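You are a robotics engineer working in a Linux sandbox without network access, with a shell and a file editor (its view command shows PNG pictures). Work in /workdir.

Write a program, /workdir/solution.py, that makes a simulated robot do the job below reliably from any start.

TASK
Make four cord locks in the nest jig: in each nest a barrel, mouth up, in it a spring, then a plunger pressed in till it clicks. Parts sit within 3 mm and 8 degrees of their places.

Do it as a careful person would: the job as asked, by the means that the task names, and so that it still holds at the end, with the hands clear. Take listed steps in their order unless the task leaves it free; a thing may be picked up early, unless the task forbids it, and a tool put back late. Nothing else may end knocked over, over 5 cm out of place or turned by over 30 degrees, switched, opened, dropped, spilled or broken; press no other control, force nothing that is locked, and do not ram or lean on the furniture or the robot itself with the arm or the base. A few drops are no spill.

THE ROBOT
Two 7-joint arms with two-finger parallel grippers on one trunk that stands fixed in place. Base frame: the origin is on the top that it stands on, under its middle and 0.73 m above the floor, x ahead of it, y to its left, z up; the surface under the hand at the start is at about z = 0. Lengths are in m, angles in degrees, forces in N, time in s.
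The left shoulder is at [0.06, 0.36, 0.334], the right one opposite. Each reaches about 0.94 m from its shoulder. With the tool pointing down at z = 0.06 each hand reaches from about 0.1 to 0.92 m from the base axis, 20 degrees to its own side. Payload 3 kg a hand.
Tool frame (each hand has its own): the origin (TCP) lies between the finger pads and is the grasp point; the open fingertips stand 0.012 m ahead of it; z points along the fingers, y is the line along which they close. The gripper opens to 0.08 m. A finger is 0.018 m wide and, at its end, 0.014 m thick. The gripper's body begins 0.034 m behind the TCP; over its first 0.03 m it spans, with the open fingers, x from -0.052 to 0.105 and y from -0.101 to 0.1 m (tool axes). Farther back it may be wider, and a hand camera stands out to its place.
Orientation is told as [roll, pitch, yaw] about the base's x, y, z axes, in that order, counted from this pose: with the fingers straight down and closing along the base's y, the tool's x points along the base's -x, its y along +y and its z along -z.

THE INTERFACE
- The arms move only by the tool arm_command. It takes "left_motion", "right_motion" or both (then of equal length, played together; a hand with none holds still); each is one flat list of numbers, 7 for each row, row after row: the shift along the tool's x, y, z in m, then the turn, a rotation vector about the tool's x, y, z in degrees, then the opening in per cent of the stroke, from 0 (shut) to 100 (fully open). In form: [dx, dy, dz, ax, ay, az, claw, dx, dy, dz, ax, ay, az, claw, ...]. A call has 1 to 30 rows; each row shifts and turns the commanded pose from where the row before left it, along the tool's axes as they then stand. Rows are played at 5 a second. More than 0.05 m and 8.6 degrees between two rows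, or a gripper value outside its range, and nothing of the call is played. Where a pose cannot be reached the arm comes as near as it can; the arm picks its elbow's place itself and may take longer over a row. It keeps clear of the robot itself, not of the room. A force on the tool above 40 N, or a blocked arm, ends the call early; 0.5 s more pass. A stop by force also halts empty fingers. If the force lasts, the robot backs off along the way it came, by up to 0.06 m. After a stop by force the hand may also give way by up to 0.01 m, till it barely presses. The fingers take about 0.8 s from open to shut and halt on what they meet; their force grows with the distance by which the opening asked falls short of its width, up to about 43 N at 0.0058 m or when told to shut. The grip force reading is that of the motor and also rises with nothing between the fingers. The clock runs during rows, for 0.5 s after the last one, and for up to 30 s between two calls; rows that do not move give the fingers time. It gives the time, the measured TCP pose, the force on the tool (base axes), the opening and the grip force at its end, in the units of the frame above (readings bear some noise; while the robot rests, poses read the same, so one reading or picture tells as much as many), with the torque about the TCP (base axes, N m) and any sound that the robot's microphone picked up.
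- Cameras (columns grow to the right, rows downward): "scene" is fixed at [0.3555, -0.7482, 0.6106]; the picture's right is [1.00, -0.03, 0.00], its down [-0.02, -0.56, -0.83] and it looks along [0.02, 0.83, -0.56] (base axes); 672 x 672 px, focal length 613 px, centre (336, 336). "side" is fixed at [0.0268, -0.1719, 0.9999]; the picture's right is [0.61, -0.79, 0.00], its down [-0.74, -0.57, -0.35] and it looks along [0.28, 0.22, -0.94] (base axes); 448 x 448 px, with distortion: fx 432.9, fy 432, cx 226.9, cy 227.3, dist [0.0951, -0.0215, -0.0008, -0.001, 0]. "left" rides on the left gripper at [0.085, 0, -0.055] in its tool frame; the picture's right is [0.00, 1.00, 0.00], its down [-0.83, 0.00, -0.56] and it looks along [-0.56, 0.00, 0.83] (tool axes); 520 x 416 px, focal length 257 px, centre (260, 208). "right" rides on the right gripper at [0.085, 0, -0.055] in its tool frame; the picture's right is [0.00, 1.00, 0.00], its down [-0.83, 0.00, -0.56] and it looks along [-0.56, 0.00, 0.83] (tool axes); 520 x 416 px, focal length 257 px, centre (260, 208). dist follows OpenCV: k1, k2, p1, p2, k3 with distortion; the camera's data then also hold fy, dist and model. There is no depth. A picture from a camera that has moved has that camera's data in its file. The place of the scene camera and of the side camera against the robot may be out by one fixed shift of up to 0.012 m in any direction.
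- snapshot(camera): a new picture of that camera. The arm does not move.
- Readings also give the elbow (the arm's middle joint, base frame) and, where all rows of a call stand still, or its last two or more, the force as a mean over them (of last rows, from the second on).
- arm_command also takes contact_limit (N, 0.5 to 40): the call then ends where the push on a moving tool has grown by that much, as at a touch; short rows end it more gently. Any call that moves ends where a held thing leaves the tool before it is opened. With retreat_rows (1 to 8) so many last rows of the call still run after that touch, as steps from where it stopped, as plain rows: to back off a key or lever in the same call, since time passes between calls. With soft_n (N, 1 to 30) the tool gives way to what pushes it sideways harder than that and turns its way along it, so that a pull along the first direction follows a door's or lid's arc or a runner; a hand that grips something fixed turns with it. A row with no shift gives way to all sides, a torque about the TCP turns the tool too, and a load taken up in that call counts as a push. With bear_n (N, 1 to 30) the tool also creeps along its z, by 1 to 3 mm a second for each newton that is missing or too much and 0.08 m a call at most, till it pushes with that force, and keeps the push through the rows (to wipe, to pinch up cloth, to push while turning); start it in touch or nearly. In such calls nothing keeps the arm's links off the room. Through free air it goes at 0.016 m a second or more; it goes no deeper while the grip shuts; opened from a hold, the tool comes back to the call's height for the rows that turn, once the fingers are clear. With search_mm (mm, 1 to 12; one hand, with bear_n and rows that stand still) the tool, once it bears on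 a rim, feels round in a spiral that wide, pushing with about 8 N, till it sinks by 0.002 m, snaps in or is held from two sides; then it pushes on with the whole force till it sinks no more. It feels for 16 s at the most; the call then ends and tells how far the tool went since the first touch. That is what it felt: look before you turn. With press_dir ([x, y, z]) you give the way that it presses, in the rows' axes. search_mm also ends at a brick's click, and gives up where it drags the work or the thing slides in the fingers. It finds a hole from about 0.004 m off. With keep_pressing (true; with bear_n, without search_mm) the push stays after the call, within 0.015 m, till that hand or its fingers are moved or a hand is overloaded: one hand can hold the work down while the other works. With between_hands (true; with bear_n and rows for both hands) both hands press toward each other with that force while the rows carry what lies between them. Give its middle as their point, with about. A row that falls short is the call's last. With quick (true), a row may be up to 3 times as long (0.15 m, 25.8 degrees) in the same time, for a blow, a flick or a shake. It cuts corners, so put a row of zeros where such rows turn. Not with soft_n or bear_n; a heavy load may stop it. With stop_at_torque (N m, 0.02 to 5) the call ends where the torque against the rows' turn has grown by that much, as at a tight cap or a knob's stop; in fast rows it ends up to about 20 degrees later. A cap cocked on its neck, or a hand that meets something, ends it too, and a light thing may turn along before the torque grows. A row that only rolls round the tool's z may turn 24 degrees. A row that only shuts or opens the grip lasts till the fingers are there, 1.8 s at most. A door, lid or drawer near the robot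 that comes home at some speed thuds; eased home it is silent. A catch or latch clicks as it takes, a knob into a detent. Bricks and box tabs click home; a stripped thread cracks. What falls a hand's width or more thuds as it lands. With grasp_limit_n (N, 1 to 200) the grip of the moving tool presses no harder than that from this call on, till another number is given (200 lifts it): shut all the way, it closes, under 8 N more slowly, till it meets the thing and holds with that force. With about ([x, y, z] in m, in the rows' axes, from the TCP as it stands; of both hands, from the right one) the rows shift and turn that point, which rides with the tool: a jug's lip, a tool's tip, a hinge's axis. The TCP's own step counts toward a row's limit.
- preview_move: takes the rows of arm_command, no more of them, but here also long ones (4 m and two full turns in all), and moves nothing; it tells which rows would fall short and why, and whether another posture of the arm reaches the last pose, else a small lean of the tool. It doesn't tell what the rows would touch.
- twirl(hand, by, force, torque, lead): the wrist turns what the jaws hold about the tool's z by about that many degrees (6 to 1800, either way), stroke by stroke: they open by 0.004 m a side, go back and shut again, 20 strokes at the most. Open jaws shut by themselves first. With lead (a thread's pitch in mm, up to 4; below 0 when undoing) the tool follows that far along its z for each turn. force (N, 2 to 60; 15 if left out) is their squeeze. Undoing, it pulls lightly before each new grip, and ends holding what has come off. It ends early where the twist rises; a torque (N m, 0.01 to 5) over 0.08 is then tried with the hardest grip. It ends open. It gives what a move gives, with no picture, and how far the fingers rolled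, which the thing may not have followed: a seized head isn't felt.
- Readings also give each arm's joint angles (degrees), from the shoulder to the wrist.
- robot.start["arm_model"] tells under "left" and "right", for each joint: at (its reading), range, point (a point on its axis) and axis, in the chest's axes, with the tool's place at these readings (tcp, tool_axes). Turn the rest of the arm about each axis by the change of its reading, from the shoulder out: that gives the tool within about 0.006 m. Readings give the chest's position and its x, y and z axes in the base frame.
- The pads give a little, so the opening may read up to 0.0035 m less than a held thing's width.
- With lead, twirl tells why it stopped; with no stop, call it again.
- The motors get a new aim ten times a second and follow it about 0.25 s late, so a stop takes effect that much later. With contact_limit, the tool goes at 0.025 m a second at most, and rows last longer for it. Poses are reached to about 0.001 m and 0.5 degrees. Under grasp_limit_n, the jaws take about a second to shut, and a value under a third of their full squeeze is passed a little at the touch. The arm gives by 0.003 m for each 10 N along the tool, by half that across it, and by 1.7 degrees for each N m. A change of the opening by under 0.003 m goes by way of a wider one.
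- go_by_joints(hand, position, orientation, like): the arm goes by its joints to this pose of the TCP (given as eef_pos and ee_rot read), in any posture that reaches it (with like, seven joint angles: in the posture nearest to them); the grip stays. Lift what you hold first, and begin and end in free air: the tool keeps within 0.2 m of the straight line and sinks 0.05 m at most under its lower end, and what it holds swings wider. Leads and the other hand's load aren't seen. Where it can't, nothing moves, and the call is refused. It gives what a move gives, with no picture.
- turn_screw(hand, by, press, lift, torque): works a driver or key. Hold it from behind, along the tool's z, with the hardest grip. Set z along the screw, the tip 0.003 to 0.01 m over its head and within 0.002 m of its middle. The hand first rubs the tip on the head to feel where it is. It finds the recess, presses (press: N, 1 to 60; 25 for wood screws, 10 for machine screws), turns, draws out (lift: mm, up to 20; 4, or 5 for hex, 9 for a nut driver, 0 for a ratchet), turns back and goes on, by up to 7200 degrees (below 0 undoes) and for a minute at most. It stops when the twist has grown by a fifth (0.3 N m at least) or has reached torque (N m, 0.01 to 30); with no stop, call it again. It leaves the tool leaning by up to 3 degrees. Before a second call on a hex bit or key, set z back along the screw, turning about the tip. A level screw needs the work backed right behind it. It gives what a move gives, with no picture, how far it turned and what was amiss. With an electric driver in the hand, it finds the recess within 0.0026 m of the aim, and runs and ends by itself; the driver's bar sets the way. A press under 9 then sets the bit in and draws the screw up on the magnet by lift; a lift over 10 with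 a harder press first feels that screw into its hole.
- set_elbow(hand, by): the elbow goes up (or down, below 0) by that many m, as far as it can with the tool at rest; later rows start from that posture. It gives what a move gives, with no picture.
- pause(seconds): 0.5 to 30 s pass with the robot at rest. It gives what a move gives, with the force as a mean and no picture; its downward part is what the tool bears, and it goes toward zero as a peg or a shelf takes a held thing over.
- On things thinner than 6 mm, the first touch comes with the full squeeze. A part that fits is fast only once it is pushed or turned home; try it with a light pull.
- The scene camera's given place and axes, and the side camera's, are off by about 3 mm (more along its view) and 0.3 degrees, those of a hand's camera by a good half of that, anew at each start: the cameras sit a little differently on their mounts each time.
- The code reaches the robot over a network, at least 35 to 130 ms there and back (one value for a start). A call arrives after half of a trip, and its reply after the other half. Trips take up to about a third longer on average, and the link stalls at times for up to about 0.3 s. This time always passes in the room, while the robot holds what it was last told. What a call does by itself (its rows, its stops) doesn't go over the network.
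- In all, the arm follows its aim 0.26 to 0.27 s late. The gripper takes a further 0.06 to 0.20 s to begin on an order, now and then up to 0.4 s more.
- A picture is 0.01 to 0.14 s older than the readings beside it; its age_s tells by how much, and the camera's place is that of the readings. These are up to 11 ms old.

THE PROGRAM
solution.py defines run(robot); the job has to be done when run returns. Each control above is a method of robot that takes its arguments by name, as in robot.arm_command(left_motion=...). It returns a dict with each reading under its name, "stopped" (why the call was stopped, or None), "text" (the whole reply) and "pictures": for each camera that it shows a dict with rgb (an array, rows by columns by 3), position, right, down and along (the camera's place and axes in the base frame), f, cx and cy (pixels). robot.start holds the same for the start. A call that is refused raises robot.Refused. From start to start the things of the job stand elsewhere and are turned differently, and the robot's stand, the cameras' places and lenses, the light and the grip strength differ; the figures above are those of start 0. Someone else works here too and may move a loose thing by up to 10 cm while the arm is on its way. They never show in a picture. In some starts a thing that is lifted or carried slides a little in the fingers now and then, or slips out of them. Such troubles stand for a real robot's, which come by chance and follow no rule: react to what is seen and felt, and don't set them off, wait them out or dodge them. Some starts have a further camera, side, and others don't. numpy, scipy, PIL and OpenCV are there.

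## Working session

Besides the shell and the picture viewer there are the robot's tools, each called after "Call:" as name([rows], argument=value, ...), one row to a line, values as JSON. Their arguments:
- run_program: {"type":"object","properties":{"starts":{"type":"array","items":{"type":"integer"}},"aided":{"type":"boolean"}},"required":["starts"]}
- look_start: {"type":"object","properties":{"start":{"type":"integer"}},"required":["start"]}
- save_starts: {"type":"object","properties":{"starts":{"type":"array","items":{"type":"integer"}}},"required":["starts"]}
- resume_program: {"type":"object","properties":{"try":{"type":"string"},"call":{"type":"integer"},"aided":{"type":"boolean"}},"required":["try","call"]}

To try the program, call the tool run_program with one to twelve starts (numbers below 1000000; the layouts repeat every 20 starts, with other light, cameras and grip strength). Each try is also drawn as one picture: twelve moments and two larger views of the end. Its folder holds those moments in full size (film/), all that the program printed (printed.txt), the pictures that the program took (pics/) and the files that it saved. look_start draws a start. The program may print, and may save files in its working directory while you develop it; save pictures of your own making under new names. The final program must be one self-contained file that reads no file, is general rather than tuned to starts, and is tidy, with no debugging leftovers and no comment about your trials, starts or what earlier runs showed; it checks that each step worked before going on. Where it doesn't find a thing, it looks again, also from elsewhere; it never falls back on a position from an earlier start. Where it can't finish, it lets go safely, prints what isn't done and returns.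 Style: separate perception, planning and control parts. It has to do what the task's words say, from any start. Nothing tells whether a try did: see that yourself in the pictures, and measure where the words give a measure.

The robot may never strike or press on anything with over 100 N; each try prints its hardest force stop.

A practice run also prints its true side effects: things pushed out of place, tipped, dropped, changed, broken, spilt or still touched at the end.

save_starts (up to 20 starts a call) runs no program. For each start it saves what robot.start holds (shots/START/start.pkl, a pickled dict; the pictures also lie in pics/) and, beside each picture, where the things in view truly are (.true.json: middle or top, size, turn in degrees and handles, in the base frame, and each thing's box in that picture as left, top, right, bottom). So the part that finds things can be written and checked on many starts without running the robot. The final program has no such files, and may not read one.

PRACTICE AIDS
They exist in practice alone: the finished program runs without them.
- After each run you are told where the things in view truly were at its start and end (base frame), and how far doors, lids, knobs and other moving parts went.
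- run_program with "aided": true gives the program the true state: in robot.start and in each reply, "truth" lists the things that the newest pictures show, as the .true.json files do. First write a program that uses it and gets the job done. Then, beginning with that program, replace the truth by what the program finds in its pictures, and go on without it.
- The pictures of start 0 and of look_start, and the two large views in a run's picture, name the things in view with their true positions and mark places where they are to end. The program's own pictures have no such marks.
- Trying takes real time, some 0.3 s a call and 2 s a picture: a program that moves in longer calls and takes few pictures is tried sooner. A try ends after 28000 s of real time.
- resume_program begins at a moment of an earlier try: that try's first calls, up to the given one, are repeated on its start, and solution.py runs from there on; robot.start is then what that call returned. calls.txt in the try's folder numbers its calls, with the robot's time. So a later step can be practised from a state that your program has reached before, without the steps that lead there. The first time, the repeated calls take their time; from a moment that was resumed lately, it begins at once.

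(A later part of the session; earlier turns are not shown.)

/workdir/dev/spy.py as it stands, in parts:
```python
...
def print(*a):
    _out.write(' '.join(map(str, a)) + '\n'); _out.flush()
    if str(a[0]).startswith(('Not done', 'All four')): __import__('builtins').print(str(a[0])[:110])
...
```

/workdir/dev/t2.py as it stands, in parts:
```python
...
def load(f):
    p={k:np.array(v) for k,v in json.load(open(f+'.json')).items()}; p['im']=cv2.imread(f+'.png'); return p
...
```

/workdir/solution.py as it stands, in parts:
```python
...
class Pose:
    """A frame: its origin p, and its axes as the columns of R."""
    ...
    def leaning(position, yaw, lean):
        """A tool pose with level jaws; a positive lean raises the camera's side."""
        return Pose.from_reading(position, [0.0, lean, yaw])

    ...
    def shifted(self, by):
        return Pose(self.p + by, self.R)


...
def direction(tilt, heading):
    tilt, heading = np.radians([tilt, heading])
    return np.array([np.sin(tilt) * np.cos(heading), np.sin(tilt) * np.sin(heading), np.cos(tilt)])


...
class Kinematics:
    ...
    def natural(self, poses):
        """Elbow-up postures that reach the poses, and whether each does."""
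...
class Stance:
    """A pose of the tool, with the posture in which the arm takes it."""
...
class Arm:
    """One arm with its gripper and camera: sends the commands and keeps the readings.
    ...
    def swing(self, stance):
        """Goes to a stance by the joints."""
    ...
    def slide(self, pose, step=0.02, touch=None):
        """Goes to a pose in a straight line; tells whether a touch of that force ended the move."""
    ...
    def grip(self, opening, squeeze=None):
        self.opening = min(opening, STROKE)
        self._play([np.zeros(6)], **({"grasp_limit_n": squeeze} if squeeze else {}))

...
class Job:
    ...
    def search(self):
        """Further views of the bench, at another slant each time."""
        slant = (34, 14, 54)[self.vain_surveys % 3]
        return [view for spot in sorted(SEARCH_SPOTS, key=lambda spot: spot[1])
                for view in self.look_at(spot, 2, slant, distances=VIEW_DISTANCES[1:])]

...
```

View /workdir/v/a.png

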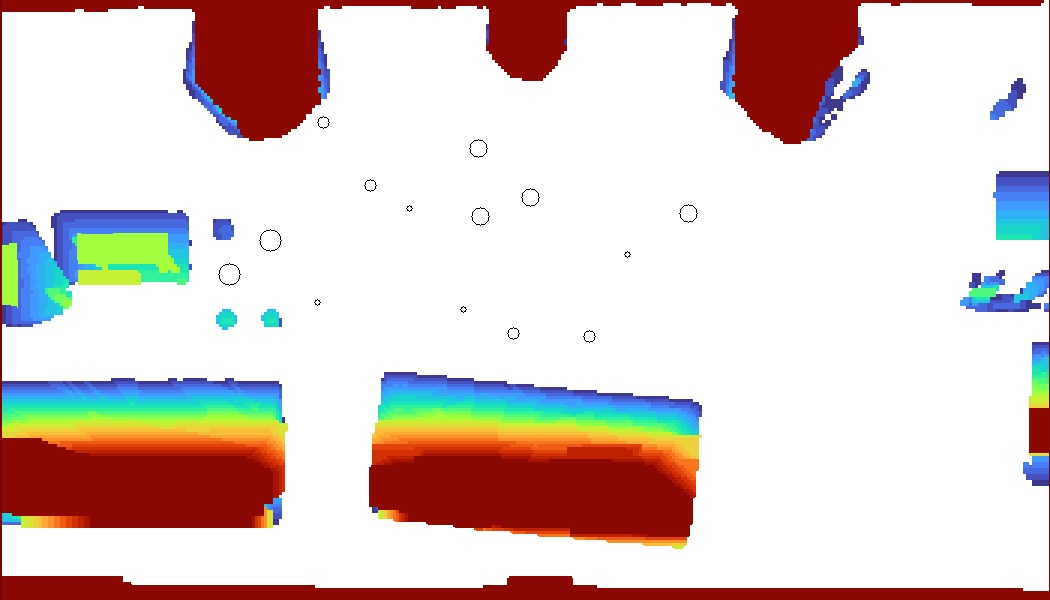

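```bash
cd /workdir && cat dev/exp4.py; echo ------; cat dev/exp3.py | head -60; echo; head -c 5000 runs/014_start107/printed.txt; ls runs/014_start107
```

```text
def run(robot):
    import pickle
    pickle.dump({k: v for k, v in robot.start.items() if k != 'pictures'}, open('start.pkl', 'wb'))
    A={h:Arm(robot,h) for h in ('left','right')}; out=[]
    def to(h,p,y,l):
        P=Pose.leaning(p,y,l); q,ok=A[h].kinematics.natural([P])
        if not ok[0]: return False
        try: A[h].swing(Stance(P,q[0])); return True
        except Setback as e: out.append(('refused',h,P.p,P.R,q[0],A[h].posture,str(e))); return False
    for h,s in (('left',1),('right',-1)):
        A[h].slide(A[h].aim.shifted([0,0,max(0,.33-A[h].aim.p[2])]))
        A[h].slide(Pose.leaning([.42,s*.52,.36],0,0),step=.045); to(h,[.42,s*.52,.36],0,0)
    for h,s in (('left',1),('right',-1)):
        a=A[h]; a.grip(.02); to(h,[.3,s*.05,.33],0,0)
        for yaw in list(range(0,181,30))+list(range(-30,-180,-30)):
            for lean in (-24,0,28):
                if not to(h,[.28,-.14,.2],yaw,lean): continue
                for c,bs in (([.06,-.36,.02],(0,45,85)),([0,0,.02],(-55,0,55))):
                    for b in bs:
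                        d=direction(90,b); p0=c+.235*d
                        steps=[p0-a.aim.p]+[-.007*d]*29
                        r=robot.preview_move(**{h+'_motion':[float(x) for t in steps for x in (*(t@a.aim.R),0,0,0,25)]})
                        out.append(('prev',h,yaw,lean,p0,d,a.posture,r['text']))
        to(h,[.3,s*.05,.33],0,0); to(h,[.42,s*.52,.36],0,0)
    pickle.dump(out,open('probe.pkl','wb'))
------

def run(robot):
    A={h:Arm(robot,h) for h in ('left','right')}
    def to(h,p,y,l):
        P=Pose.leaning(p,y,l); q,ok=A[h].kinematics.natural([P])
        try: A[h].swing(Stance(P,q[0])); return True
        except Setback as e: return False
    for h,s in (('left',1),('right',-1)):
        A[h].slide(A[h].aim.shifted([0,0,max(0,.33-A[h].aim.p[2])]))
        A[h].slide(Pose.leaning([.42,s*.52,.36],0,0),step=.045); to(h,[.42,s*.52,.36],0,0)
    a=A['left']
    def prev(d,n):
        r=robot.preview_move(left_motion=[float(x) for i in range(n) for x in (*(np.array(d)@a.aim.R),0,0,0,40)])
        print('PREVIEW',a.aim.p,a.aim.roll_pitch_yaw(),d,r['text'][:700])
    a.grip(.032)
    to('left',[.3,0,.3],0,0)
    for yaw,lean in ((180,-30),(180,0),(90,0),(0,0),(0,49)):
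        to('left',[.26,0,.15],yaw,lean); prev([-.007,0,0],30)
        to('left',[.26,0,.08],yaw,lean); prev([-.007,0,0],30); 
        r=robot.preview_move(left_motion=[float(x) for d in [[0,0,-.06]]+[[-.007,0,0]]*29 for x in (*(np.array(d)@a.aim.R),0,0,0,40)]); print('LOW',r['text'][:700])
        to('left',[.26,0,.15],yaw,lean)
    to('left',[.2,-.1,.2],-60,0)
    for z,yaw in ((.092,-60),(.22,-60),(.22,-100),(.22,-140),(.22,-172),(.15,-172),(.092,-172)):
        print('GO',z,yaw,to('left',[.113,-.147,z],yaw,0))
    prev([0,-.005,0],30)

calls.txt
film
film.png
pics
printed.txt
probe.pkl
solution.py
start.pkl
```

```bash
cd /workdir && python - <<'E'
import pickle,re,numpy as np
o=pickle.load(open('runs/014_start107/probe.pkl','rb'))
pr=[x for x in o if x[0]=='prev']
print(len(pr)); print(pr[0][-1][:900]); 
for x in pr[:200]:
    if abs(x[4][1])>.1 and x[4][1]<-.12 and x[1]=='right': print(x[1:4],x[4].round(3),x[-1][:200].replace('\n',' '))
E
grep -l probe.pkl dev/*.py
```

```text
282
left hand would fall short: row 1, 2, 3, 4, 5, 6, 7, 8, 9, 10, 11, 12, 13, 14, 15, 16, 17, 18, 19, 20, 21, 22, 23, 24, 25, 26, 27, 28, 29, 30 (row 1: the arm would meet the other arm; short by 0.17 m and 0.0 degrees; no clear posture reaches the last pose from here)
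('right', 0, 28) [ 0.295 -0.36   0.02 ] right hand would fall short: row 11, 12, 13, 14, 15, 16, 17, 18, 19, 20, 21, 22, 23, 24, 25, 26, 27, 28, 29, 30 (row 11: the arm would meet the robot's body; short by 0.004 m and 0.0 degrees; no clear
('right', 0, 28) [ 0.226 -0.194  0.02 ] right hand would fall short: row 14, 15, 16, 17, 18, 19, 20, 21, 22, 23, 24, 25, 26, 27, 28, 29, 30 (row 14: the arm would meet the robot's body; short by 0.007 m and 0.0 degrees; no clear posture rea
dev/exp4.py
dev/t47.py
dev/t48.py
```

```bash
cd /workdir && cat > dev/exp9.py <<'E'


def run(robot):
    import pickle
    pickle.dump({k: v for k, v in robot.start.items() if k != 'pictures'}, open('start.pkl', 'wb'))
    A={h:Arm(robot,h) for h in ('left','right')}; out=[]
    def to(h,p,y,l):
        P=Pose.leaning(p,y,l); q,ok=A[h].kinematics.natural([P])
        if not ok[0]: return False
        try: A[h].swing(Stance(P,q[0])); return True
        except Setback as e: out.append(('refused',h,P.p,P.R,q[0],A[h].posture,str(e))); return False
    for h,s in (('left',1),('right',-1)):
        A[h].slide(A[h].aim.shifted([0,0,max(0,.33-A[h].aim.p[2])]))
        A[h].slide(Pose.leaning([.42,s*.52,.36],0,0),step=.045); to(h,[.42,s*.52,.36],0,0)
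    for h,s in (('right',-1),('left',1)):
        a=A[h]; a.grip(.026); to(h,[.33,s*.05,.35],0,0)
        for ps in (s,-s):
          c=np.array([.06,ps*.36,.02])
          for lean in (54,49,44,38,-29,-33):
            for b in (0,30,60,85,105):
                for rel in (0,25,-25):
                    d=direction(90,-ps*b); yaw=-ps*b+rel+(180 if lean<0 else 0)
                    if not to(h,[.3,ps*.18,.25],yaw,lean): continue
                    p0=c+.15*d
                    steps=[p0+.05*d-a.aim.p,-.05*d]+[-.0025*d]*28
                    r=robot.preview_move(**{h+'_motion':[float(x) for t in steps for x in (*(t@a.aim.R),0,0,0,33)]})
                    out.append(('prev',h,ps,b,rel,yaw,lean,p0,d,a.posture,r['text']))
            to(h,[.33,s*.05,.35],0,0)
        to(h,[.33,s*.05,.35],0,0); to(h,[.42,s*.52,.36],0,0)
    pickle.dump(out,open('probe.pkl','wb'))
E
cat src/*.py dev/exp9.py > solution.py
```

```text
(no output)
```

Call:
run_program(starts=[111], aided=true)

```text
start 111: the program ran to its end; ended at 829 s after 706 calls; force stops 0; side effects: none; picture: runs/035_start111/film.png
truly, at the start (base frame, m): big ball barrel middle [0.24, -0.06, 0.012], turned 9.0 degrees; big ball barrel middle [0.149, -0.063, 0.012], turned 143.0 degrees; big ball barrel middle [0.214, 0.006, 0.012], turned 11.0 degrees; big ball barrel middle [0.235, 0.217, 0.016], turned -115.0 degrees; big plunger middle [0.197, -0.207, 0.01], turned 177.0 degrees; big plunger middle [0.399, 0.086, 0.01], turned -20.0 degrees; big plunger middle [0.396, -0.016, 0.01], turned -54.0 degrees; big plunger middle [0.156, -0.24, 0.01], turned -148.0 degrees; set of cord locks leaflet middle [0.562, 0.011, 0.133], turned -96.0 degrees; spacer sleeve middle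 [0.375, -0.34, 0.038], turned 90.0 degrees; red barrel tray middle [0.221, 0.214, 0.006], turned -75.0 degrees; spring and plunger holder middle [0.33, -0.195, 0.006], turned -90.0 degrees; spacer sleeve middle [0.375, -0.4, 0.038], turned 90.0 degrees
truly, at the end (base frame, m): big ball barrel middle [0.24, -0.06, 0.012], turned 9.0 degrees; short steel spring middle [0.354, -0.278, 0.003], turned -28.0 degrees; big ball barrel middle [0.149, -0.063, 0.012], turned 143.0 degrees; big ball barrel middle [0.214, 0.006, 0.012], turned 11.0 degrees; big ball barrel middle [0.235, 0.217, 0.016], turned -115.0 degrees; big plunger middle [0.197, -0.207, 0.01], turned 177.0 degrees; big plunger middle [0.399, 0.086, 0.01], turned -20.0 degrees; big plunger middle [0.396, -0.016, 0.01], turned -54.0 degrees; big plunger middle [0.156, -0.24, 0.01], turned -148.0 degrees; palm press leaflet middle [0.554, -0.54, 0.133], turned -90.0 degrees; spacer sleeve middle [0.375, -0.4, 0.038], turned 90.0 degrees; spacer sleeve middle [0.375, -0.34, 0.038], turned 90.0 degrees; steel ram middle [0.38, -0.755, 0.057], turned 90.0 degrees; black thumb nut middle [0.315, -0.395, 0.008], turned 90.0 degrees; funnel and spout holder middle [0.335, 0.69, 0.009], turned -90.0 degrees; green press bridge middle [0.315, -0.68, 0.012], turned 0.0 degrees
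```

```bash
cd /workdir && cp v/solution_034.py solution.py && cat > dev/t105.py <<'E'
import pickle,re,numpy as np,collections
o=pickle.load(open('runs/035_start111/probe.pkl','rb'))
pr=[x for x in o if x[0]=='prev']
T=collections.defaultdict(dict)
for _,h,ps,b,rel,yaw,lean,p0,d,q,t in pr:
    m=re.search(r'\(row (\d+): ([^;]*); short by ([\d.]+)',t)
    if not m: s='<80 '
    else:
        k=int(m[1]); r=150-2.5*(k-2)+1000*float(m[3]); why={'body':'B','other':'O','itself':'S','reach':'R','limit':'L'}
        w=next((v for kk,v in why.items() if kk in m[2]),m[2][:20])
        s='%3.0f%s'%(r,w) if k>2 else ' --'+w
    T[(h[0],ps,lean)][(b,rel)]=s
cols=[(b,r) for b in (0,30,60,85,105) for r in (0,25,-25)]
print(' '*14,' '.join('%3d/%-3d'%c for c in cols))
for k,v in T.items(): print('%-14s'%str(k),' '.join('%-7s'%v.get(c,'') for c in cols))
E
python dev/t105.py
```

```text
                 0/0     0/25    0/-25  30/0    30/25   30/-25  60/0    60/25   60/-25  85/0    85/25   85/-25 105/0   105/25  105/-25
('r', -1, 54)  119B    122B    122B    122B    124B    124B    122B    125B    125B    120B     --B    123B     --B     --B     --B   
('r', -1, 49)  128B    130B    130B    130B    134B    134B    130B    133B    133B    129B     --B    132B     --B     --B     --B   
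('r', -1, 44)  136B    138B    138B    139B    140B    142B    140B    142B    142B    138B     --B    140B     --B     --B     --B   
('r', -1, 38)  148B    146B    148B    150B    150B    150B    150B    150B    150B    148B     --B    148B     --B     --B    146B   
('r', -1, -29) 152joint 4, 7 at its en  --joint 4 at its end ( 142joint 4, 7 at its en  --joint 4 at its end (  --joint 4 at its end ( 142joint 4, 7 at its en  --joint 4 at its end (  --joint 4 at its end ( 142joint 4, 7 at its en  --joint 4 at its end (  --B    142joint 4, 7 at its en  --joint 2, 7 at its en 151B     --B   
('r', -1, -33) 136joint 4, 7 at its en 148B    126joint 4, 7 at its en 136joint 4, 7 at its en  --joint 4 at its end ( 128B    136joint 4, 7 at its en 148B    129B    136joint 4, 7 at its en 126B    128joint 4, 7 at its en  --B    148B     --B   
('r', 1, 54)    --the arm is stretched  --the arm is stretched 122B    120B    124B    124B    122B    124B                    122B                     --B     --B   
('r', 1, 49)    --the arm is stretched  --the arm is stretched 130B    130B    133B    133B    131B    133B                    132B     --joint 6 at its end (  --joint 6 at its end (          --B   
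('r', 1, 44)    --the arm is stretched  --the arm is stretched 138B    139B    142B    140B    139B    142B                    140B     --joint 6 at its end (  --joint 6 at its end (          --B   
('r', 1, 38)   148B     --the arm is stretched 148B    149B    150B    150B    150B    150B                    148B     --B     --B             --B   
('r', 1, -29)  126O     --the arm is stretched 132O    132O    132O    133O    129B    133O    133B     --O    132O     --B     --B     --B     --B   
('r', 1, -33)  122B     --the arm is stretched 126O    124O    128B    130O    124B    130O    129B    122B    128O     --B     --B     --B     --B   
('l', 1, 54)   118B    122B    122B    120B    124B    124B    122B    124B    124B    120B    122B     --B     --B     --B     --B   
('l', 1, 49)   128B    130B    130B    130B    133B    133B    131B    133B    133B    129B    132B     --B     --B     --B     --B   
('l', 1, 44)   136B    138B    138B    139B    142B    140B    139B    142B    142B    138B    140B     --B     --B     --B     --B   
('l', 1, 38)   148B    148B    146B    149B    150B    150B    150B    150B    150B    149B    148B     --B     --B    146B     --B   
('l', 1, -29)  152joint 4, 7 at its en 142joint 4, 7 at its en  --joint 4 at its end (  --joint 4 at its end ( 142joint 4, 7 at its en  --joint 4 at its end (  --joint 4 at its end ( 142joint 4, 7 at its en  --joint 4 at its end ( 152joint 4, 7 at its en 142joint 4, 7 at its en  --B     --joint 2, 7 at its en  --B    150B   
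('l', 1, -33)  136joint 4, 7 at its en 126joint 4, 7 at its en 148B    136joint 4, 7 at its en 128B    148B    136joint 4, 7 at its en 129B    148B    138joint 4, 7 at its en 126joint 4, 7 at its en  --B     --B     --B    148B   
('l', -1, 54)   --the arm is stretched 122B     --the arm is stretched 120B    124B    124B    122B            125B                    123B             --B     --B   
('l', -1, 49)   --the arm is stretched 130B     --the arm is stretched 130B    132B    132B    130B            133B             --joint 6 at its end ( 132B     --joint 6 at its end (  --B           
('l', -1, 44)   --the arm is stretched 138B     --the arm is stretched 139B    140B    140B    139B            142B             --joint 6 at its end ( 139B     --joint 6 at its end (  --B           
('l', -1, 38)  148B    146B     --the arm is stretched 150B    150B    150B    150B            150B             --B    148B     --B     --B           
('l', -1, -29) 126O    130O     --the arm is stretched 132O    134O    132O    129B    134B    133O    128O     --B    132B     --B     --B     --B   
('l', -1, -33) 122B    126O     --the arm is stretched 124O    130O    128B    124B    128B    130O    122B    126B    128O     --B     --B     --B   
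```

```bash
cd /workdir && cat src/*.py > solution.py && cmp solution.py v/solution_034.py && python dev/lint.py && python dev/t101.py 034
```

```text
once: []
2168 lines; >100: 0 >105: 0 >110: 0 100
```

View /workdir/v/a.png

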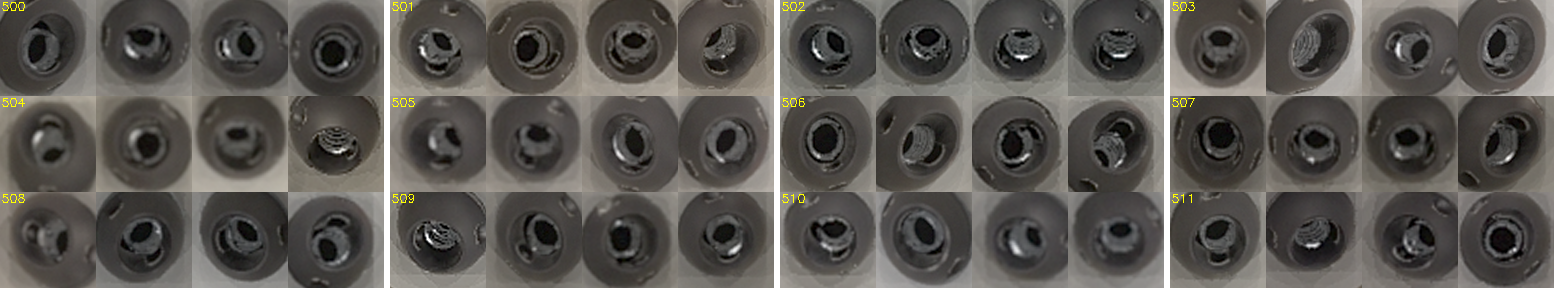

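Call:
run_program(starts=[512,513,514,515,516,517,518,519,7620,18621,29622,40623])

```text
start 512: the program ran to its end; ended at 604 s after 417 calls; force stops 0; side effects: none; picture: runs/036_start512/film.png
truly, at the start (base frame, m): big ball barrel middle [0.207, -0.01, 0.012], turned -142.0 degrees; big ball barrel middle [0.244, 0.15, 0.016], turned 173.0 degrees; big ball barrel middle [0.428, -0.036, 0.012], turned -17.0 degrees; short steel spring middle [0.41, 0.059, 0.003], turned 50.0 degrees; big ball barrel middle [0.317, 0.319, 0.012], turned -166.0 degrees; short steel spring middle [0.432, 0.002, 0.003], turned -171.0 degrees; big plunger middle [0.225, -0.095, 0.01], turned -176.0 degrees; big plunger middle [0.376, -0.045, 0.01], turned 39.0 degrees; big plunger middle [0.061, -0.211, 0.01], turned 94.0 degrees; big plunger middle [0.491, -0.24, 0.01], turned -92.0 degrees; set of cord locks leaflet middle [0.576, 0.036, 0.133], turned -86.0 degrees; spacer sleeve middle [0.375, -0.34, 0.038], turned 90.0 degrees; short steel spring coils middle [0.41, 0.059, 0.01], slid to 0.0 (shut 0.0, open 0.007); palm press leaflet middle [0.554, -0.54, 0.133], turned -90.0 degrees; spacer sleeve middle [0.375, -0.4, 0.038], turned 90.0 degrees; short steel spring coils middle [0.432, 0.002, 0.01], slid to 0.0 (shut 0.0, open 0.007)
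truly, at the end (base frame, m): big ball barrel middle [0.305, -0.068, 0.02], turned -143.0 degrees; big ball barrel middle [0.304, 0.068, 0.02], turned 18.0 degrees; big ball barrel middle [0.305, -0.023, 0.02], turned 28.0 degrees; short steel spring middle [0.305, 0.067, 0.014], turned 20.0 degrees; big ball barrel middle [0.305, 0.023, 0.02], turned -164.0 degrees; short steel spring middle [0.305, 0.022, 0.014], turned 143.0 degrees; big plunger middle [0.305, -0.023, 0.033], turned -161.0 degrees; big plunger middle [0.305, -0.068, 0.033], turned 10.0 degrees; big plunger middle [0.304, 0.068, 0.033], turned 108.0 degrees; big plunger middle [0.305, 0.023, 0.033], turned 58.0 degrees; palm press leaflet middle [0.554, -0.54, 0.133], turned -90.0 degrees; spacer sleeve middle [0.375, -0.4, 0.038], turned 90.0 degrees; spacer sleeve middle [0.375, -0.34, 0.038], turned 90.0 degrees; steel ram middle [0.38, -0.755, 0.057], turned 90.0 degrees; black thumb nut middle [0.315, -0.395, 0.008], turned 90.0 degrees; green press bridge middle [0.315, -0.68, 0.012], turned 0.0 degrees
truly, parts that move: short steel spring coils slides from 0 (shut) to 7 (open) mm: 0 at the start, 0 to 0.5 on the way, 0.3 at the end
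Setback: the barrel is not where it was seen.
All four cord locks are made.

start 513: the program ran to its end; ended at 532 s after 359 calls; force stops 0; side effects: none; picture: runs/036_start513/film.png
truly, at the start (base frame, m): big ball barrel middle [0.234, 0.299, 0.012], turned -120.0 degrees; big ball barrel middle [0.217, 0.115, 0.012], turned -93.0 degrees; big ball barrel middle [0.177, 0.267, 0.012], turned -22.0 degrees; big ball barrel middle [0.217, -0.003, 0.012], turned 167.0 degrees; big plunger middle [0.327, -0.327, 0.01], turned 32.0 degrees; big plunger middle [0.172, 0.027, 0.01], turned 121.0 degrees; big plunger middle [0.387, -0.28, 0.01], turned -161.0 degrees; big plunger middle [0.391, 0.076, 0.01], turned 3.0 degrees; set of cord locks leaflet middle [0.579, 0.062, 0.133], turned -88.0 degrees; short steel spring coils middle [0.437, -0.07, 0.01], slid to 0.0 (shut 0.0, open 0.007); spacer sleeve middle [0.375, -0.34, 0.038], turned 90.0 degrees; spring and plunger holder middle [0.33, -0.195, 0.006], turned -90.0 degrees; funnel and spout holder middle [0.335, 0.69, 0.009], turned -90.0 degrees; red barrel tray middle [0.315, 0.195, 0.006], turned -90.0 degrees; spacer sleeve middle [0.375, -0.4, 0.038], turned 90.0 degrees; yellow inlet funnel middle [0.335, 0.76, 0.031], turned 90.0 degrees
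truly, at the end (base frame, m): big ball barrel middle [0.305, 0.023, 0.02], turned -84.0 degrees; short steel spring middle [0.304, 0.067, 0.014], turned 50.0 degrees; big ball barrel middle [0.304, -0.022, 0.02], turned -79.0 degrees; big ball barrel middle [0.305, 0.068, 0.02], turned 79.0 degrees; big ball barrel middle [0.306, -0.067, 0.02], turned 168.0 degrees; short steel spring middle [0.305, 0.024, 0.014], turned -179.0 degrees; big plunger middle [0.305, 0.023, 0.033], turned 2.0 degrees; big plunger middle [0.304, -0.022, 0.033], turned 165.0 degrees; big plunger middle [0.305, 0.068, 0.033], turned -26.0 degrees; big plunger middle [0.306, -0.067, 0.033], turned -27.0 degrees; palm press leaflet middle [0.554, -0.54, 0.133], turned -90.0 degrees; spacer sleeve middle [0.375, -0.4, 0.038], turned 90.0 degrees; spacer sleeve middle [0.375, -0.34, 0.038], turned 90.0 degrees; steel ram middle [0.38, -0.755, 0.057], turned 90.0 degrees; black thumb nut middle [0.315, -0.395, 0.008], turned 90.0 degrees; funnel and spout holder middle [0.335, 0.69, 0.009], turned -90.0 degrees
truly, parts that move: short steel spring coils slides from 0 (shut) to 7 (open) mm: 0 at the start, 0 to 1.1 on the way, 0.3 at the end
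All four cord locks are made.

start 514: the program ran to its end; ended at 678 s after 425 calls; force stops 0; side effects: none; picture: runs/036_start514/film.png
truly, at the start (base frame, m): big ball barrel middle [0.37, 0.024, 0.012], turned 57.0 degrees; short steel spring middle [0.146, -0.242, 0.003], turned 157.0 degrees; big ball barrel middle [0.279, 0.134, 0.016], turned -56.0 degrees; big ball barrel middle [0.193, -0.122, 0.012], turned 18.0 degrees; big ball barrel middle [0.342, -0.073, 0.012], turned 140.0 degrees; big plunger middle [0.274, -0.343, 0.01], turned -64.0 degrees; big plunger middle [0.365, -0.152, 0.01], turned -64.0 degrees; big plunger middle [0.06, -0.072, 0.01], turned -10.0 degrees; big plunger middle [0.416, -0.231, 0.01], turned -166.0 degrees; set of cord locks leaflet middle [0.517, -0.1, 0.133], turned -86.0 degrees; spacer sleeve middle [0.325, -0.39, 0.038], turned 90.0 degrees; palm press leaflet middle [0.504, -0.59, 0.133], turned -90.0 degrees; spacer sleeve middle [0.325, -0.45, 0.038], turned 90.0 degrees; spring and plunger holder middle [0.28, -0.245, 0.006], turned -90.0 degrees; black thumb nut middle [0.265, -0.445, 0.008], turned 90.0 degrees
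truly, at the end (base frame, m): big ball barrel middle [0.255, -0.027, 0.02], turned 113.0 degrees; big ball barrel middle [0.255, 0.017, 0.02], turned -38.0 degrees; short steel spring middle [0.256, -0.073, 0.014], turned 117.0 degrees; big ball barrel middle [0.255, -0.073, 0.02], turned 65.0 degrees; big ball barrel middle [0.255, -0.117, 0.02], turned 170.0 degrees; big plunger middle [0.255, -0.027, 0.033], turned -79.0 degrees; big plunger middle [0.255, -0.073, 0.033], turned -19.0 degrees; big plunger middle [0.255, 0.017, 0.033], turned 65.0 degrees; big plunger middle [0.255, -0.117, 0.033], turned -122.0 degrees; palm press leaflet middle [0.504, -0.59, 0.133], turned -90.0 degrees; spacer sleeve middle [0.325, -0.45, 0.038], turned 90.0 degrees; spacer sleeve middle [0.325, -0.39, 0.038], turned 90.0 degrees; black thumb nut middle [0.265, -0.445, 0.008], turned 90.0 degrees; brass nest die middle [0.205, -0.455, 0.01], turned 90.0 degrees; steel ram middle [0.33, -0.805, 0.057], turned 90.0 degrees; black thumb nut middle [0.22, -0.39, 0.008], turned 90.0 degrees
truly, parts that move: short steel spring coils slides from 0 (shut) to 7 (open) mm: 0 at the start, 0 to 0.5 on the way, 0.3 at the end
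All four cord locks are made.

start 515: the program ran to its end; ended at 531 s after 367 calls; force stops 0; side effects: none; picture: runs/036_start515/film.png
truly, at the start (base frame, m): big ball barrel middle [0.419, 0.253, 0.012], turned 26.0 degrees; short steel spring middle [0.4, 0.072, 0.003], turned -111.0 degrees; big ball barrel middle [0.16, -0.162, 0.012], turned 137.0 degrees; big ball barrel middle [0.164, 0.257, 0.012], turned -42.0 degrees; big ball barrel middle [0.373, 0.005, 0.012], turned 40.0 degrees; big plunger middle [0.383, -0.067, 0.01], turned -28.0 degrees; big plunger middle [0.197, -0.239, 0.01], turned 133.0 degrees; big plunger middle [0.288, -0.281, 0.01], turned -107.0 degrees; big plunger middle [0.137, -0.026, 0.01], turned 155.0 degrees; set of cord locks leaflet middle [0.557, -0.031, 0.133], turned -86.0 degrees; spacer sleeve middle [0.375, -0.34, 0.038], turned 90.0 degrees; short steel spring coils middle [0.358, -0.266, 0.01], slid to 0.0 (shut 0.0, open 0.007); spacer sleeve middle [0.375, -0.4, 0.038], turned 90.0 degrees; spring and plunger holder middle [0.33, -0.195, 0.006], turned -90.0 degrees; red barrel tray middle [0.315, 0.195, 0.006], turned -90.0 degrees; palm press leaflet middle [0.554, -0.54, 0.133], turned -90.0 degrees
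truly, at the end (base frame, m): big ball barrel middle [0.305, -0.023, 0.02], turned -47.0 degrees; big ball barrel middle [0.305, 0.023, 0.02], turned 153.0 degrees; big ball barrel middle [0.305, 0.067, 0.02], turned 80.0 degrees; big ball barrel middle [0.305, -0.067, 0.02], turned 35.0 degrees; big plunger middle [0.305, -0.067, 0.033], turned 18.0 degrees; big plunger middle [0.305, 0.067, 0.033], turned -3.0 degrees; big plunger middle [0.305, 0.023, 0.033], turned -107.0 degrees; big plunger middle [0.305, -0.023, 0.033], turned -160.0 degrees; palm press leaflet middle [0.554, -0.54, 0.133], turned -90.0 degrees; spacer sleeve middle [0.375, -0.4, 0.038], turned 90.0 degrees; spacer sleeve middle [0.375, -0.34, 0.038], turned 90.0 degrees; steel ram middle [0.38, -0.755, 0.057], turned 90.0 degrees; black thumb nut middle [0.315, -0.395, 0.008], turned 90.0 degrees; funnel and spout holder middle [0.335, 0.69, 0.009], turned -90.0 degrees; green press bridge middle [0.315, -0.68, 0.012], turned 0.0 degrees; brass nest die middle [0.255, -0.405, 0.01], turned 90.0 degrees
truly, parts that move: short steel spring coils slides from 0 (shut) to 7 (open) mm: 0 at the start, 0 to 0.5 on the way, 0.3 at the end
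All four cord locks are made.

start 516: the program ran to its end; ended at 575 s after 358 calls; force stops 0; side effects: none; picture: runs/036_start516/film.png
truly, at the start (base frame, m): big ball barrel middle [0.383, -0.074, 0.012], turned -133.0 degrees; short steel spring middle [0.191, -0.02, 0.003], turned -18.0 degrees; big ball barrel middle [0.182, -0.207, 0.012], turned -172.0 degrees; big ball barrel middle [0.347, 0.084, 0.016], turned 149.0 degrees; short steel spring middle [0.47, -0.398, 0.003], turned -52.0 degrees; big ball barrel middle [0.249, -0.179, 0.012], turned -48.0 degrees; big plunger middle [0.391, -0.201, 0.01], turned -11.0 degrees; big plunger middle [0.262, -0.058, 0.01], turned -107.0 degrees; big plunger middle [0.395, -0.12, 0.01], turned -69.0 degrees; big plunger middle [0.201, -0.067, 0.01], turned 97.0 degrees; set of cord locks leaflet middle [0.544, -0.1, 0.133], turned -90.0 degrees; spacer sleeve middle [0.375, -0.44, 0.038], turned 90.0 degrees; spacer sleeve middle [0.375, -0.5, 0.038], turned 90.0 degrees; palm press leaflet middle [0.554, -0.64, 0.133], turned -90.0 degrees; short steel spring coils middle [0.47, -0.398, 0.01], slid to 0.0 (shut 0.0, open 0.007); black thumb nut middle [0.315, -0.495, 0.008], turned 90.0 degrees
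truly, at the end (base frame, m): big ball barrel middle [0.305, -0.167, 0.02], turned 120.0 degrees; short steel spring middle [0.306, -0.077, 0.014], turned -48.0 degrees; big ball barrel middle [0.306, -0.077, 0.02], turned -112.0 degrees; big ball barrel middle [0.305, -0.031, 0.02], turned 106.0 degrees; big ball barrel middle [0.305, -0.123, 0.02], turned 4.0 degrees; big plunger middle [0.306, -0.077, 0.033], turned 49.0 degrees; big plunger middle [0.305, -0.123, 0.033], turned -152.0 degrees; big plunger middle [0.305, -0.167, 0.033], turned -175.0 degrees; big plunger middle [0.305, -0.031, 0.033], turned 142.0 degrees; spacer sleeve middle [0.375, -0.5, 0.038], turned 90.0 degrees; palm press leaflet middle [0.554, -0.64, 0.133], turned -90.0 degrees; spacer sleeve middle [0.375, -0.44, 0.038], turned 90.0 degrees; black thumb nut middle [0.315, -0.495, 0.008], turned 90.0 degrees; brass nest die middle [0.255, -0.505, 0.01], turned 90.0 degrees; black thumb nut middle [0.27, -0.44, 0.008], turned 90.0 degrees; spring and plunger holder middle [0.33, -0.295, 0.006], turned -90.0 degrees
truly, parts that move: short steel spring coils slides from 0 (shut) to 7 (open) mm: 0 at the start, 0 to 0.5 on the way, 0.3 at the end
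All four cord locks are made.

start 517: the program ran to its end; ended at 613 s after 377 calls; force stops 0; side effects: none; picture: runs/036_start517/film.png
truly, at the start (base frame, m): big ball barrel middle [0.353, 0.224, 0.012], turned 160.0 degrees; big ball barrel middle [0.074, -0.068, 0.012], turned 19.0 degrees; short steel spring middle [0.335, -0.426, 0.003], turned -27.0 degrees; big ball barrel middle [0.141, -0.101, 0.012], turned 46.0 degrees; short steel spring middle [0.352, -0.212, 0.003], turned 4.0 degrees; big ball barrel middle [0.205, -0.114, 0.012], turned 38.0 degrees; big plunger middle [0.24, 0.013, 0.01], turned -47.0 degrees; big plunger middle [0.492, -0.323, 0.01], turned -125.0 degrees; big plunger middle [0.309, -0.031, 0.019], turned -60.0 degrees; big plunger middle [0.383, -0.393, 0.01], turned 108.0 degrees; set of cord locks leaflet middle [0.557, -0.067, 0.133], turned -97.0 degrees; spacer sleeve middle [0.375, -0.5, 0.038], turned 90.0 degrees; palm press leaflet middle [0.554, -0.64, 0.133], turned -90.0 degrees; spacer sleeve middle [0.375, -0.44, 0.038], turned 90.0 degrees; short steel spring coils middle [0.335, -0.426, 0.01], slid to 0.0 (shut 0.0, open 0.007); black thumb nut middle [0.315, -0.495, 0.008], turned 90.0 degrees
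truly, at the end (base frame, m): big ball barrel middle [0.306, -0.077, 0.02], turned 86.0 degrees; big ball barrel middle [0.306, -0.032, 0.02], turned 64.0 degrees; short steel spring middle [0.307, -0.122, 0.014], turned -117.0 degrees; big ball barrel middle [0.305, -0.122, 0.02], turned 127.0 degrees; big ball barrel middle [0.305, -0.168, 0.02], turned 38.0 degrees; big plunger middle [0.305, -0.168, 0.033], turned -121.0 degrees; big plunger middle [0.306, -0.077, 0.033], turned 45.0 degrees; big plunger middle [0.305, -0.122, 0.033], turned -34.0 degrees; big plunger middle [0.306, -0.032, 0.033], turned 78.0 degrees; spacer sleeve middle [0.375, -0.5, 0.038], turned 90.0 degrees; palm press leaflet middle [0.554, -0.64, 0.133], turned -90.0 degrees; spacer sleeve middle [0.375, -0.44, 0.038], turned 90.0 degrees; yellow inlet funnel middle [0.335, 0.66, 0.031], turned 90.0 degrees; black thumb nut middle [0.315, -0.495, 0.008], turned 90.0 degrees; funnel and spout holder middle [0.335, 0.59, 0.009], turned -90.0 degrees; black thumb nut middle [0.27, -0.44, 0.008], turned 90.0 degrees
truly, parts that move: short steel spring coils slides from 0 (shut) to 7 (open) mm: 0 at the start, 0 to 0.5 on the way, 0.3 at the end
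All four cord locks are made.

start 518: the program ran to its end; ended at 800 s after 509 calls; force stops 0; side effects: none; picture: runs/036_start518/film.png
truly, at the start (base frame, m): big ball barrel middle [0.153, -0.018, 0.012], turned -4.0 degrees; short steel spring middle [0.234, -0.009, 0.003], turned 112.0 degrees; big ball barrel middle [0.085, -0.006, 0.012], turned 57.0 degrees; short steel spring middle [0.206, -0.296, 0.003], turned -127.0 degrees; big ball barrel middle [0.399, -0.011, 0.012], turned 124.0 degrees; short steel spring middle [0.441, 0.101, 0.003], turned -102.0 degrees; big ball barrel middle [0.206, -0.062, 0.012], turned -142.0 degrees; short steel spring middle [0.433, -0.375, 0.003], turned -14.0 degrees; big plunger middle [0.223, -0.089, 0.009], turned 167.0 degrees; big plunger middle [0.417, -0.175, 0.01], turned 74.0 degrees; big plunger middle [0.384, -0.069, 0.01], turned -151.0 degrees; big plunger middle [0.204, -0.347, 0.01], turned 141.0 degrees; set of cord locks leaflet middle [0.581, -0.101, 0.133], turned -97.0 degrees; spacer sleeve middle [0.375, -0.45, 0.038], turned 90.0 degrees; spacer sleeve middle [0.375, -0.39, 0.038], turned 90.0 degrees; black thumb nut middle [0.315, -0.445, 0.008], turned 90.0 degrees
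truly, at the end (base frame, m): big ball barrel middle [0.305, -0.028, 0.02], turned 28.0 degrees; big ball barrel middle [0.305, 0.018, 0.02], turned 103.0 degrees; short steel spring middle [0.305, -0.026, 0.014], turned -127.0 degrees; big ball barrel middle [0.306, -0.117, 0.02], turned 96.0 degrees; big ball barrel middle [0.306, -0.073, 0.02], turned -154.0 degrees; short steel spring middle [0.305, -0.073, 0.014], turned -124.0 degrees; big plunger middle [0.305, 0.018, 0.033], turned 152.0 degrees; big plunger middle [0.305, -0.028, 0.033], turned 119.0 degrees; big plunger middle [0.306, -0.117, 0.033], turned 180.0 degrees; big plunger middle [0.306, -0.073, 0.033], turned 156.0 degrees; palm press leaflet middle [0.554, -0.59, 0.133], turned -90.0 degrees; spacer sleeve middle [0.375, -0.45, 0.038], turned 90.0 degrees; spacer sleeve middle [0.375, -0.39, 0.038], turned 90.0 degrees; black thumb nut middle [0.315, -0.445, 0.008], turned 90.0 degrees; brass nest die middle [0.255, -0.455, 0.01], turned 90.0 degrees; black thumb nut middle [0.27, -0.39, 0.008], turned 90.0 degrees
truly, parts that move: short steel spring coils slides from 0 (shut) to 7 (open) mm: 0 at the start, 0 to 0.5 on the way, 0.3 at the end
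Setback: the fingers did not close on the barrel.
All four cord locks are made.

start 519: the program ran to its end; ended at 610 s after 413 calls; force stops 0; side effects: none; picture: runs/036_start519/film.png
truly, at the start (base frame, m): big ball barrel middle [0.205, -0.027, 0.012], turned -136.0 degrees; big ball barrel middle [0.164, -0.108, 0.012], turned 49.0 degrees; big ball barrel middle [0.155, 0.004, 0.012], turned 5.0 degrees; big ball barrel middle [0.164, 0.105, 0.012], turned -162.0 degrees; big plunger middle [0.084, -0.215, 0.01], turned -73.0 degrees; big plunger middle [0.245, -0.079, 0.01], turned 46.0 degrees; big plunger middle [0.37, -0.085, 0.01], turned 137.0 degrees; big plunger middle [0.321, -0.314, 0.01], turned 35.0 degrees; set of cord locks leaflet middle [0.579, -0.039, 0.133], turned -78.0 degrees; palm press leaflet middle [0.554, -0.54, 0.133], turned -90.0 degrees; short steel spring coils middle [0.405, 0.12, 0.01], slid to 0.0 (shut 0.0, open 0.007); short steel spring coils middle [0.367, 0.038, 0.01], slid to 0.0 (shut 0.0, open 0.007); spacer sleeve middle [0.375, -0.4, 0.038], turned 90.0 degrees; spacer sleeve middle [0.375, -0.34, 0.038], turned 90.0 degrees; red barrel tray middle [0.315, 0.195, 0.006], turned -90.0 degrees; black thumb nut middle [0.315, -0.395, 0.008], turned 90.0 degrees
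truly, at the end (base frame, m): big ball barrel middle [0.305, -0.068, 0.02], turned -152.0 degrees; big ball barrel middle [0.305, 0.023, 0.02], turned 52.0 degrees; big ball barrel middle [0.305, 0.067, 0.02], turned 51.0 degrees; big ball barrel middle [0.305, -0.022, 0.02], turned -106.0 degrees; big plunger middle [0.305, 0.067, 0.033], turned -47.0 degrees; big plunger middle [0.305, -0.022, 0.033], turned 90.0 degrees; big plunger middle [0.305, -0.068, 0.033], turned 166.0 degrees; big plunger middle [0.305, 0.023, 0.033], turned 5.0 degrees; palm press leaflet middle [0.554, -0.54, 0.133], turned -90.0 degrees; spacer sleeve middle [0.375, -0.4, 0.038], turned 90.0 degrees; spacer sleeve middle [0.375, -0.34, 0.038], turned 90.0 degrees; steel ram middle [0.38, -0.755, 0.057], turned 90.0 degrees; black thumb nut middle [0.315, -0.395, 0.008], turned 90.0 degrees; green press bridge middle [0.315, -0.68, 0.012], turned 0.0 degrees; brass nest die middle [0.255, -0.405, 0.01], turned 90.0 degrees; ram holder middle [0.38, -0.755, 0.019], turned -90.0 degrees
truly, parts that move: short steel spring coils slides from 0 (shut) to 7 (open) mm: 0 at the start, 0 to 0.5 on the way, 0.3 at the end
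Setback: the barrel slipped out of the fingers.
All four cord locks are made.

start 7620: the program ran to its end; ended at 517 s after 352 calls; force stops 0; side effects: none; picture: runs/036_start7620/film.png
truly, at the start (base frame, m): big ball barrel middle [0.164, -0.046, 0.012], turned 107.0 degrees; short steel spring middle [0.311, -0.174, 0.009], turned -14.0 degrees; big ball barrel middle [0.389, -0.036, 0.012], turned -152.0 degrees; big ball barrel middle [0.255, -0.036, 0.012], turned -39.0 degrees; short steel spring middle [0.427, 0.07, 0.003], turned 121.0 degrees; big ball barrel middle [0.207, 0.052, 0.012], turned 166.0 degrees; short steel spring middle [0.145, -0.155, 0.003], turned -47.0 degrees; big plunger middle [0.182, -0.113, 0.01], turned -10.0 degrees; big plunger middle [0.385, -0.096, 0.01], turned 121.0 degrees; big plunger middle [0.196, -0.223, 0.01], turned -63.0 degrees; big plunger middle [0.454, -0.23, 0.01], turned -85.0 degrees; set of cord locks leaflet middle [0.559, 0.074, 0.133], turned -89.0 degrees; spacer sleeve middle [0.375, -0.34, 0.038], turned 90.0 degrees; palm press leaflet middle [0.554, -0.54, 0.133], turned -90.0 degrees; short steel spring coils middle [0.427, 0.07, 0.01], slid to 0.0 (shut 0.0, open 0.007); spacer sleeve middle [0.375, -0.4, 0.038], turned 90.0 degrees
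truly, at the end (base frame, m): big ball barrel middle [0.305, 0.068, 0.02], turned 123.0 degrees; big ball barrel middle [0.305, -0.067, 0.02], turned -153.0 degrees; big ball barrel middle [0.306, 0.022, 0.02], turned -97.0 degrees; big ball barrel middle [0.306, -0.022, 0.02], turned 134.0 degrees; big plunger middle [0.306, -0.022, 0.033], turned 20.0 degrees; big plunger middle [0.305, -0.067, 0.033], turned 76.0 degrees; big plunger middle [0.305, 0.068, 0.033], turned 162.0 degrees; big plunger middle [0.306, 0.022, 0.033], turned -24.0 degrees; palm press leaflet middle [0.554, -0.54, 0.133], turned -90.0 degrees; spacer sleeve middle [0.375, -0.4, 0.038], turned 90.0 degrees; spacer sleeve middle [0.375, -0.34, 0.038], turned 90.0 degrees; steel ram middle [0.38, -0.755, 0.057], turned 90.0 degrees; black thumb nut middle [0.315, -0.395, 0.008], turned 90.0 degrees; funnel and spout holder middle [0.335, 0.69, 0.009], turned -90.0 degrees; green press bridge middle [0.315, -0.68, 0.012], turned 0.0 degrees; yellow inlet funnel middle [0.335, 0.76, 0.031], turned 90.0 degrees
truly, parts that move: short steel spring coils slides from 0 (shut) to 7 (open) mm: 0 at the start, 0 to 0.5 on the way, 0.3 at the end
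All four cord locks are made.

start 18621: the program ran to its end; ended at 501 s after 344 calls; force stops 0; side effects: none; picture: runs/036_start18621/film.png
truly, at the start (base frame, m): big ball barrel middle [0.294, 0.137, 0.016], turned 79.0 degrees; short steel spring middle [0.388, -0.202, 0.003], turned -13.0 degrees; big ball barrel middle [0.398, 0.207, 0.012], turned 71.0 degrees; short steel spring middle [0.407, -0.166, 0.003], turned -144.0 degrees; big ball barrel middle [0.379, -0.12, 0.012], turned -19.0 degrees; short steel spring middle [0.152, -0.211, 0.003], turned 89.0 degrees; big ball barrel middle [0.179, -0.014, 0.012], turned 45.0 degrees; short steel spring middle [0.409, -0.406, 0.003], turned 102.0 degrees; big plunger middle [0.201, -0.122, 0.01], turned 138.0 degrees; big plunger middle [0.257, -0.085, 0.01], turned 22.0 degrees; big plunger middle [0.206, -0.165, 0.01], turned -29.0 degrees; big plunger middle [0.407, -0.061, 0.01], turned -167.0 degrees; set of cord locks leaflet middle [0.587, -0.082, 0.133], turned -98.0 degrees; short steel spring coils middle [0.388, -0.202, 0.01], slid to 0.0 (shut 0.0, open 0.007); short steel spring coils middle [0.407, -0.166, 0.01], slid to 0.0 (shut 0.0, open 0.007); short steel spring coils middle [0.409, -0.406, 0.01], slid to 0.0 (shut 0.0, open 0.007)
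truly, at the end (base frame, m): big ball barrel middle [0.305, -0.032, 0.02], turned 79.0 degrees; big ball barrel middle [0.305, -0.122, 0.02], turned -2.0 degrees; big ball barrel middle [0.306, -0.167, 0.02], turned 28.0 degrees; big ball barrel middle [0.305, -0.077, 0.02], turned 62.0 degrees; big plunger middle [0.306, -0.167, 0.033], turned 152.0 degrees; big plunger middle [0.305, -0.122, 0.033], turned 67.0 degrees; big plunger middle [0.305, -0.077, 0.033], turned -14.0 degrees; big plunger middle [0.305, -0.032, 0.033], turned 148.0 degrees; spacer sleeve middle [0.375, -0.5, 0.038], turned 90.0 degrees; palm press leaflet middle [0.554, -0.64, 0.133], turned -90.0 degrees; spacer sleeve middle [0.375, -0.44, 0.038], turned 90.0 degrees; yellow inlet funnel middle [0.335, 0.66, 0.031], turned 90.0 degrees; funnel and spout holder middle [0.335, 0.59, 0.009], turned -90.0 degrees; black thumb nut middle [0.315, -0.495, 0.008], turned 90.0 degrees; black thumb nut middle [0.27, -0.44, 0.008], turned 90.0 degrees; white drum cover middle [0.22, 0.605, 0.012], turned -90.0 degrees
truly, parts that move: short steel spring coils slides from 0 (shut) to 7 (open) mm: 0 at the start, 0 to 0.5 on the way, 0.3 at the end
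All four cord locks are made.

start 29622: the program ran to its end; ended at 521 s after 340 calls; force stops 0; side effects: none; picture: runs/036_start29622/film.png
truly, at the start (base frame, m): big ball barrel middle [0.405, -0.027, 0.012], turned -136.0 degrees; big ball barrel middle [0.176, 0.151, 0.012], turned 128.0 degrees; short steel spring middle [0.22, -0.235, 0.003], turned 152.0 degrees; big ball barrel middle [0.235, 0.053, 0.012], turned -145.0 degrees; short steel spring middle [0.188, 0.041, 0.003], turned 91.0 degrees; big ball barrel middle [0.412, 0.101, 0.012], turned -135.0 degrees; short steel spring middle [0.254, -0.068, 0.003], turned -120.0 degrees; big plunger middle [0.407, 0.042, 0.01], turned 105.0 degrees; big plunger middle [0.555, -0.163, 0.01], turned 9.0 degrees; big plunger middle [0.168, -0.126, 0.01], turned -172.0 degrees; big plunger middle [0.424, -0.241, 0.01], turned 48.0 degrees; set of cord locks leaflet middle [0.547, 0.102, 0.133], turned -89.0 degrees; palm press leaflet middle [0.554, -0.49, 0.133], turned -90.0 degrees; spacer sleeve middle [0.375, -0.35, 0.038], turned 90.0 degrees; spacer sleeve middle [0.375, -0.29, 0.038], turned 90.0 degrees; black thumb nut middle [0.315, -0.345, 0.008], turned 90.0 degrees
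truly, at the end (base frame, m): big ball barrel middle [0.305, 0.073, 0.02], turned -96.0 degrees; big ball barrel middle [0.305, 0.118, 0.02], turned 98.0 degrees; big ball barrel middle [0.305, -0.018, 0.02], turned -160.0 degrees; big ball barrel middle [0.305, 0.028, 0.02], turned -73.0 degrees; big plunger middle [0.305, -0.018, 0.033], turned 60.0 degrees; big plunger middle [0.305, 0.073, 0.033], turned 25.0 degrees; big plunger middle [0.305, 0.028, 0.033], turned -127.0 degrees; big plunger middle [0.305, 0.118, 0.033], turned 108.0 degrees; palm press leaflet middle [0.554, -0.49, 0.133], turned -90.0 degrees; steel ram middle [0.38, -0.705, 0.057], turned 90.0 degrees; spacer sleeve middle [0.375, -0.35, 0.038], turned 90.0 degrees; green press bridge middle [0.315, -0.63, 0.012], turned 0.0 degrees; ram holder middle [0.38, -0.705, 0.019], turned -90.0 degrees; spacer sleeve middle [0.375, -0.29, 0.038], turned 90.0 degrees; black thumb nut middle [0.315, -0.345, 0.008], turned 90.0 degrees; brass nest die middle [0.255, -0.355, 0.01], turned 90.0 degrees
truly, parts that move: short steel spring coils slides from 0 (shut) to 7 (open) mm: 0 at the start, 0 to 0.5 on the way, 0.3 at the end
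All four cord locks are made.

start 40623: the program ran to its end; ended at 782 s after 513 calls; force stops 0; side effects: none; picture: runs/036_start40623/film.png
truly, at the start (base frame, m): big ball barrel middle [0.186, -0.104, 0.012], turned -74.0 degrees; short steel spring middle [0.297, 0.033, 0.003], turned 138.0 degrees; big ball barrel middle [0.102, 0.129, 0.012], turned -176.0 degrees; short steel spring middle [0.2, -0.051, 0.003], turned -124.0 degrees; big ball barrel middle [0.283, 0.324, 0.012], turned -21.0 degrees; big ball barrel middle [0.32, 0.275, 0.012], turned -85.0 degrees; short steel spring middle [0.211, -0.302, 0.003], turned 115.0 degrees; big plunger middle [0.346, 0.055, 0.01], turned -36.0 degrees; big plunger middle [0.386, 0.002, 0.01], turned 42.0 degrees; big plunger middle [0.346, -0.057, 0.01], turned -127.0 degrees; big plunger middle [0.326, 0.103, 0.01], turned -7.0 degrees; set of cord locks leaflet middle [0.529, -0.043, 0.133], turned -90.0 degrees; spacer sleeve middle [0.325, -0.34, 0.038], turned 90.0 degrees; spring and plunger holder middle [0.28, -0.195, 0.006], turned -90.0 degrees; spacer sleeve middle [0.325, -0.4, 0.038], turned 90.0 degrees; red barrel tray middle [0.265, 0.195, 0.006], turned -90.0 degrees
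truly, at the end (base frame, m): big ball barrel middle [0.255, -0.068, 0.02], turned -87.0 degrees; short steel spring middle [0.256, 0.067, 0.014], turned 154.0 degrees; big ball barrel middle [0.255, 0.022, 0.02], turned -108.0 degrees; short steel spring middle [0.255, -0.067, 0.014], turned -109.0 degrees; big ball barrel middle [0.256, 0.067, 0.02], turned 14.0 degrees; short steel spring middle [0.256, -0.022, 0.014], turned 147.0 degrees; big ball barrel middle [0.255, -0.022, 0.02], turned 100.0 degrees; short steel spring middle [0.256, 0.022, 0.014], turned 41.0 degrees; big plunger middle [0.255, -0.068, 0.033], turned -36.0 degrees; big plunger middle [0.256, 0.067, 0.033], turned 102.0 degrees; big plunger middle [0.255, -0.022, 0.033], turned -82.0 degrees; big plunger middle [0.255, 0.022, 0.033], turned 8.0 degrees; palm press leaflet middle [0.504, -0.54, 0.133], turned -90.0 degrees; spacer sleeve middle [0.325, -0.4, 0.038], turned 90.0 degrees; spacer sleeve middle [0.325, -0.34, 0.038], turned 90.0 degrees; steel ram middle [0.33, -0.755, 0.057], turned 90.0 degrees
truly, parts that move: short steel spring coils slides from 0 (shut) to 7 (open) mm: 0 at the start, 0 to 0.5 on the way, 0.3 at the end
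Setback: the fingers did not close on the barrel.
Setback: no way was found to look at the spring.
All four cord locks are made.
```

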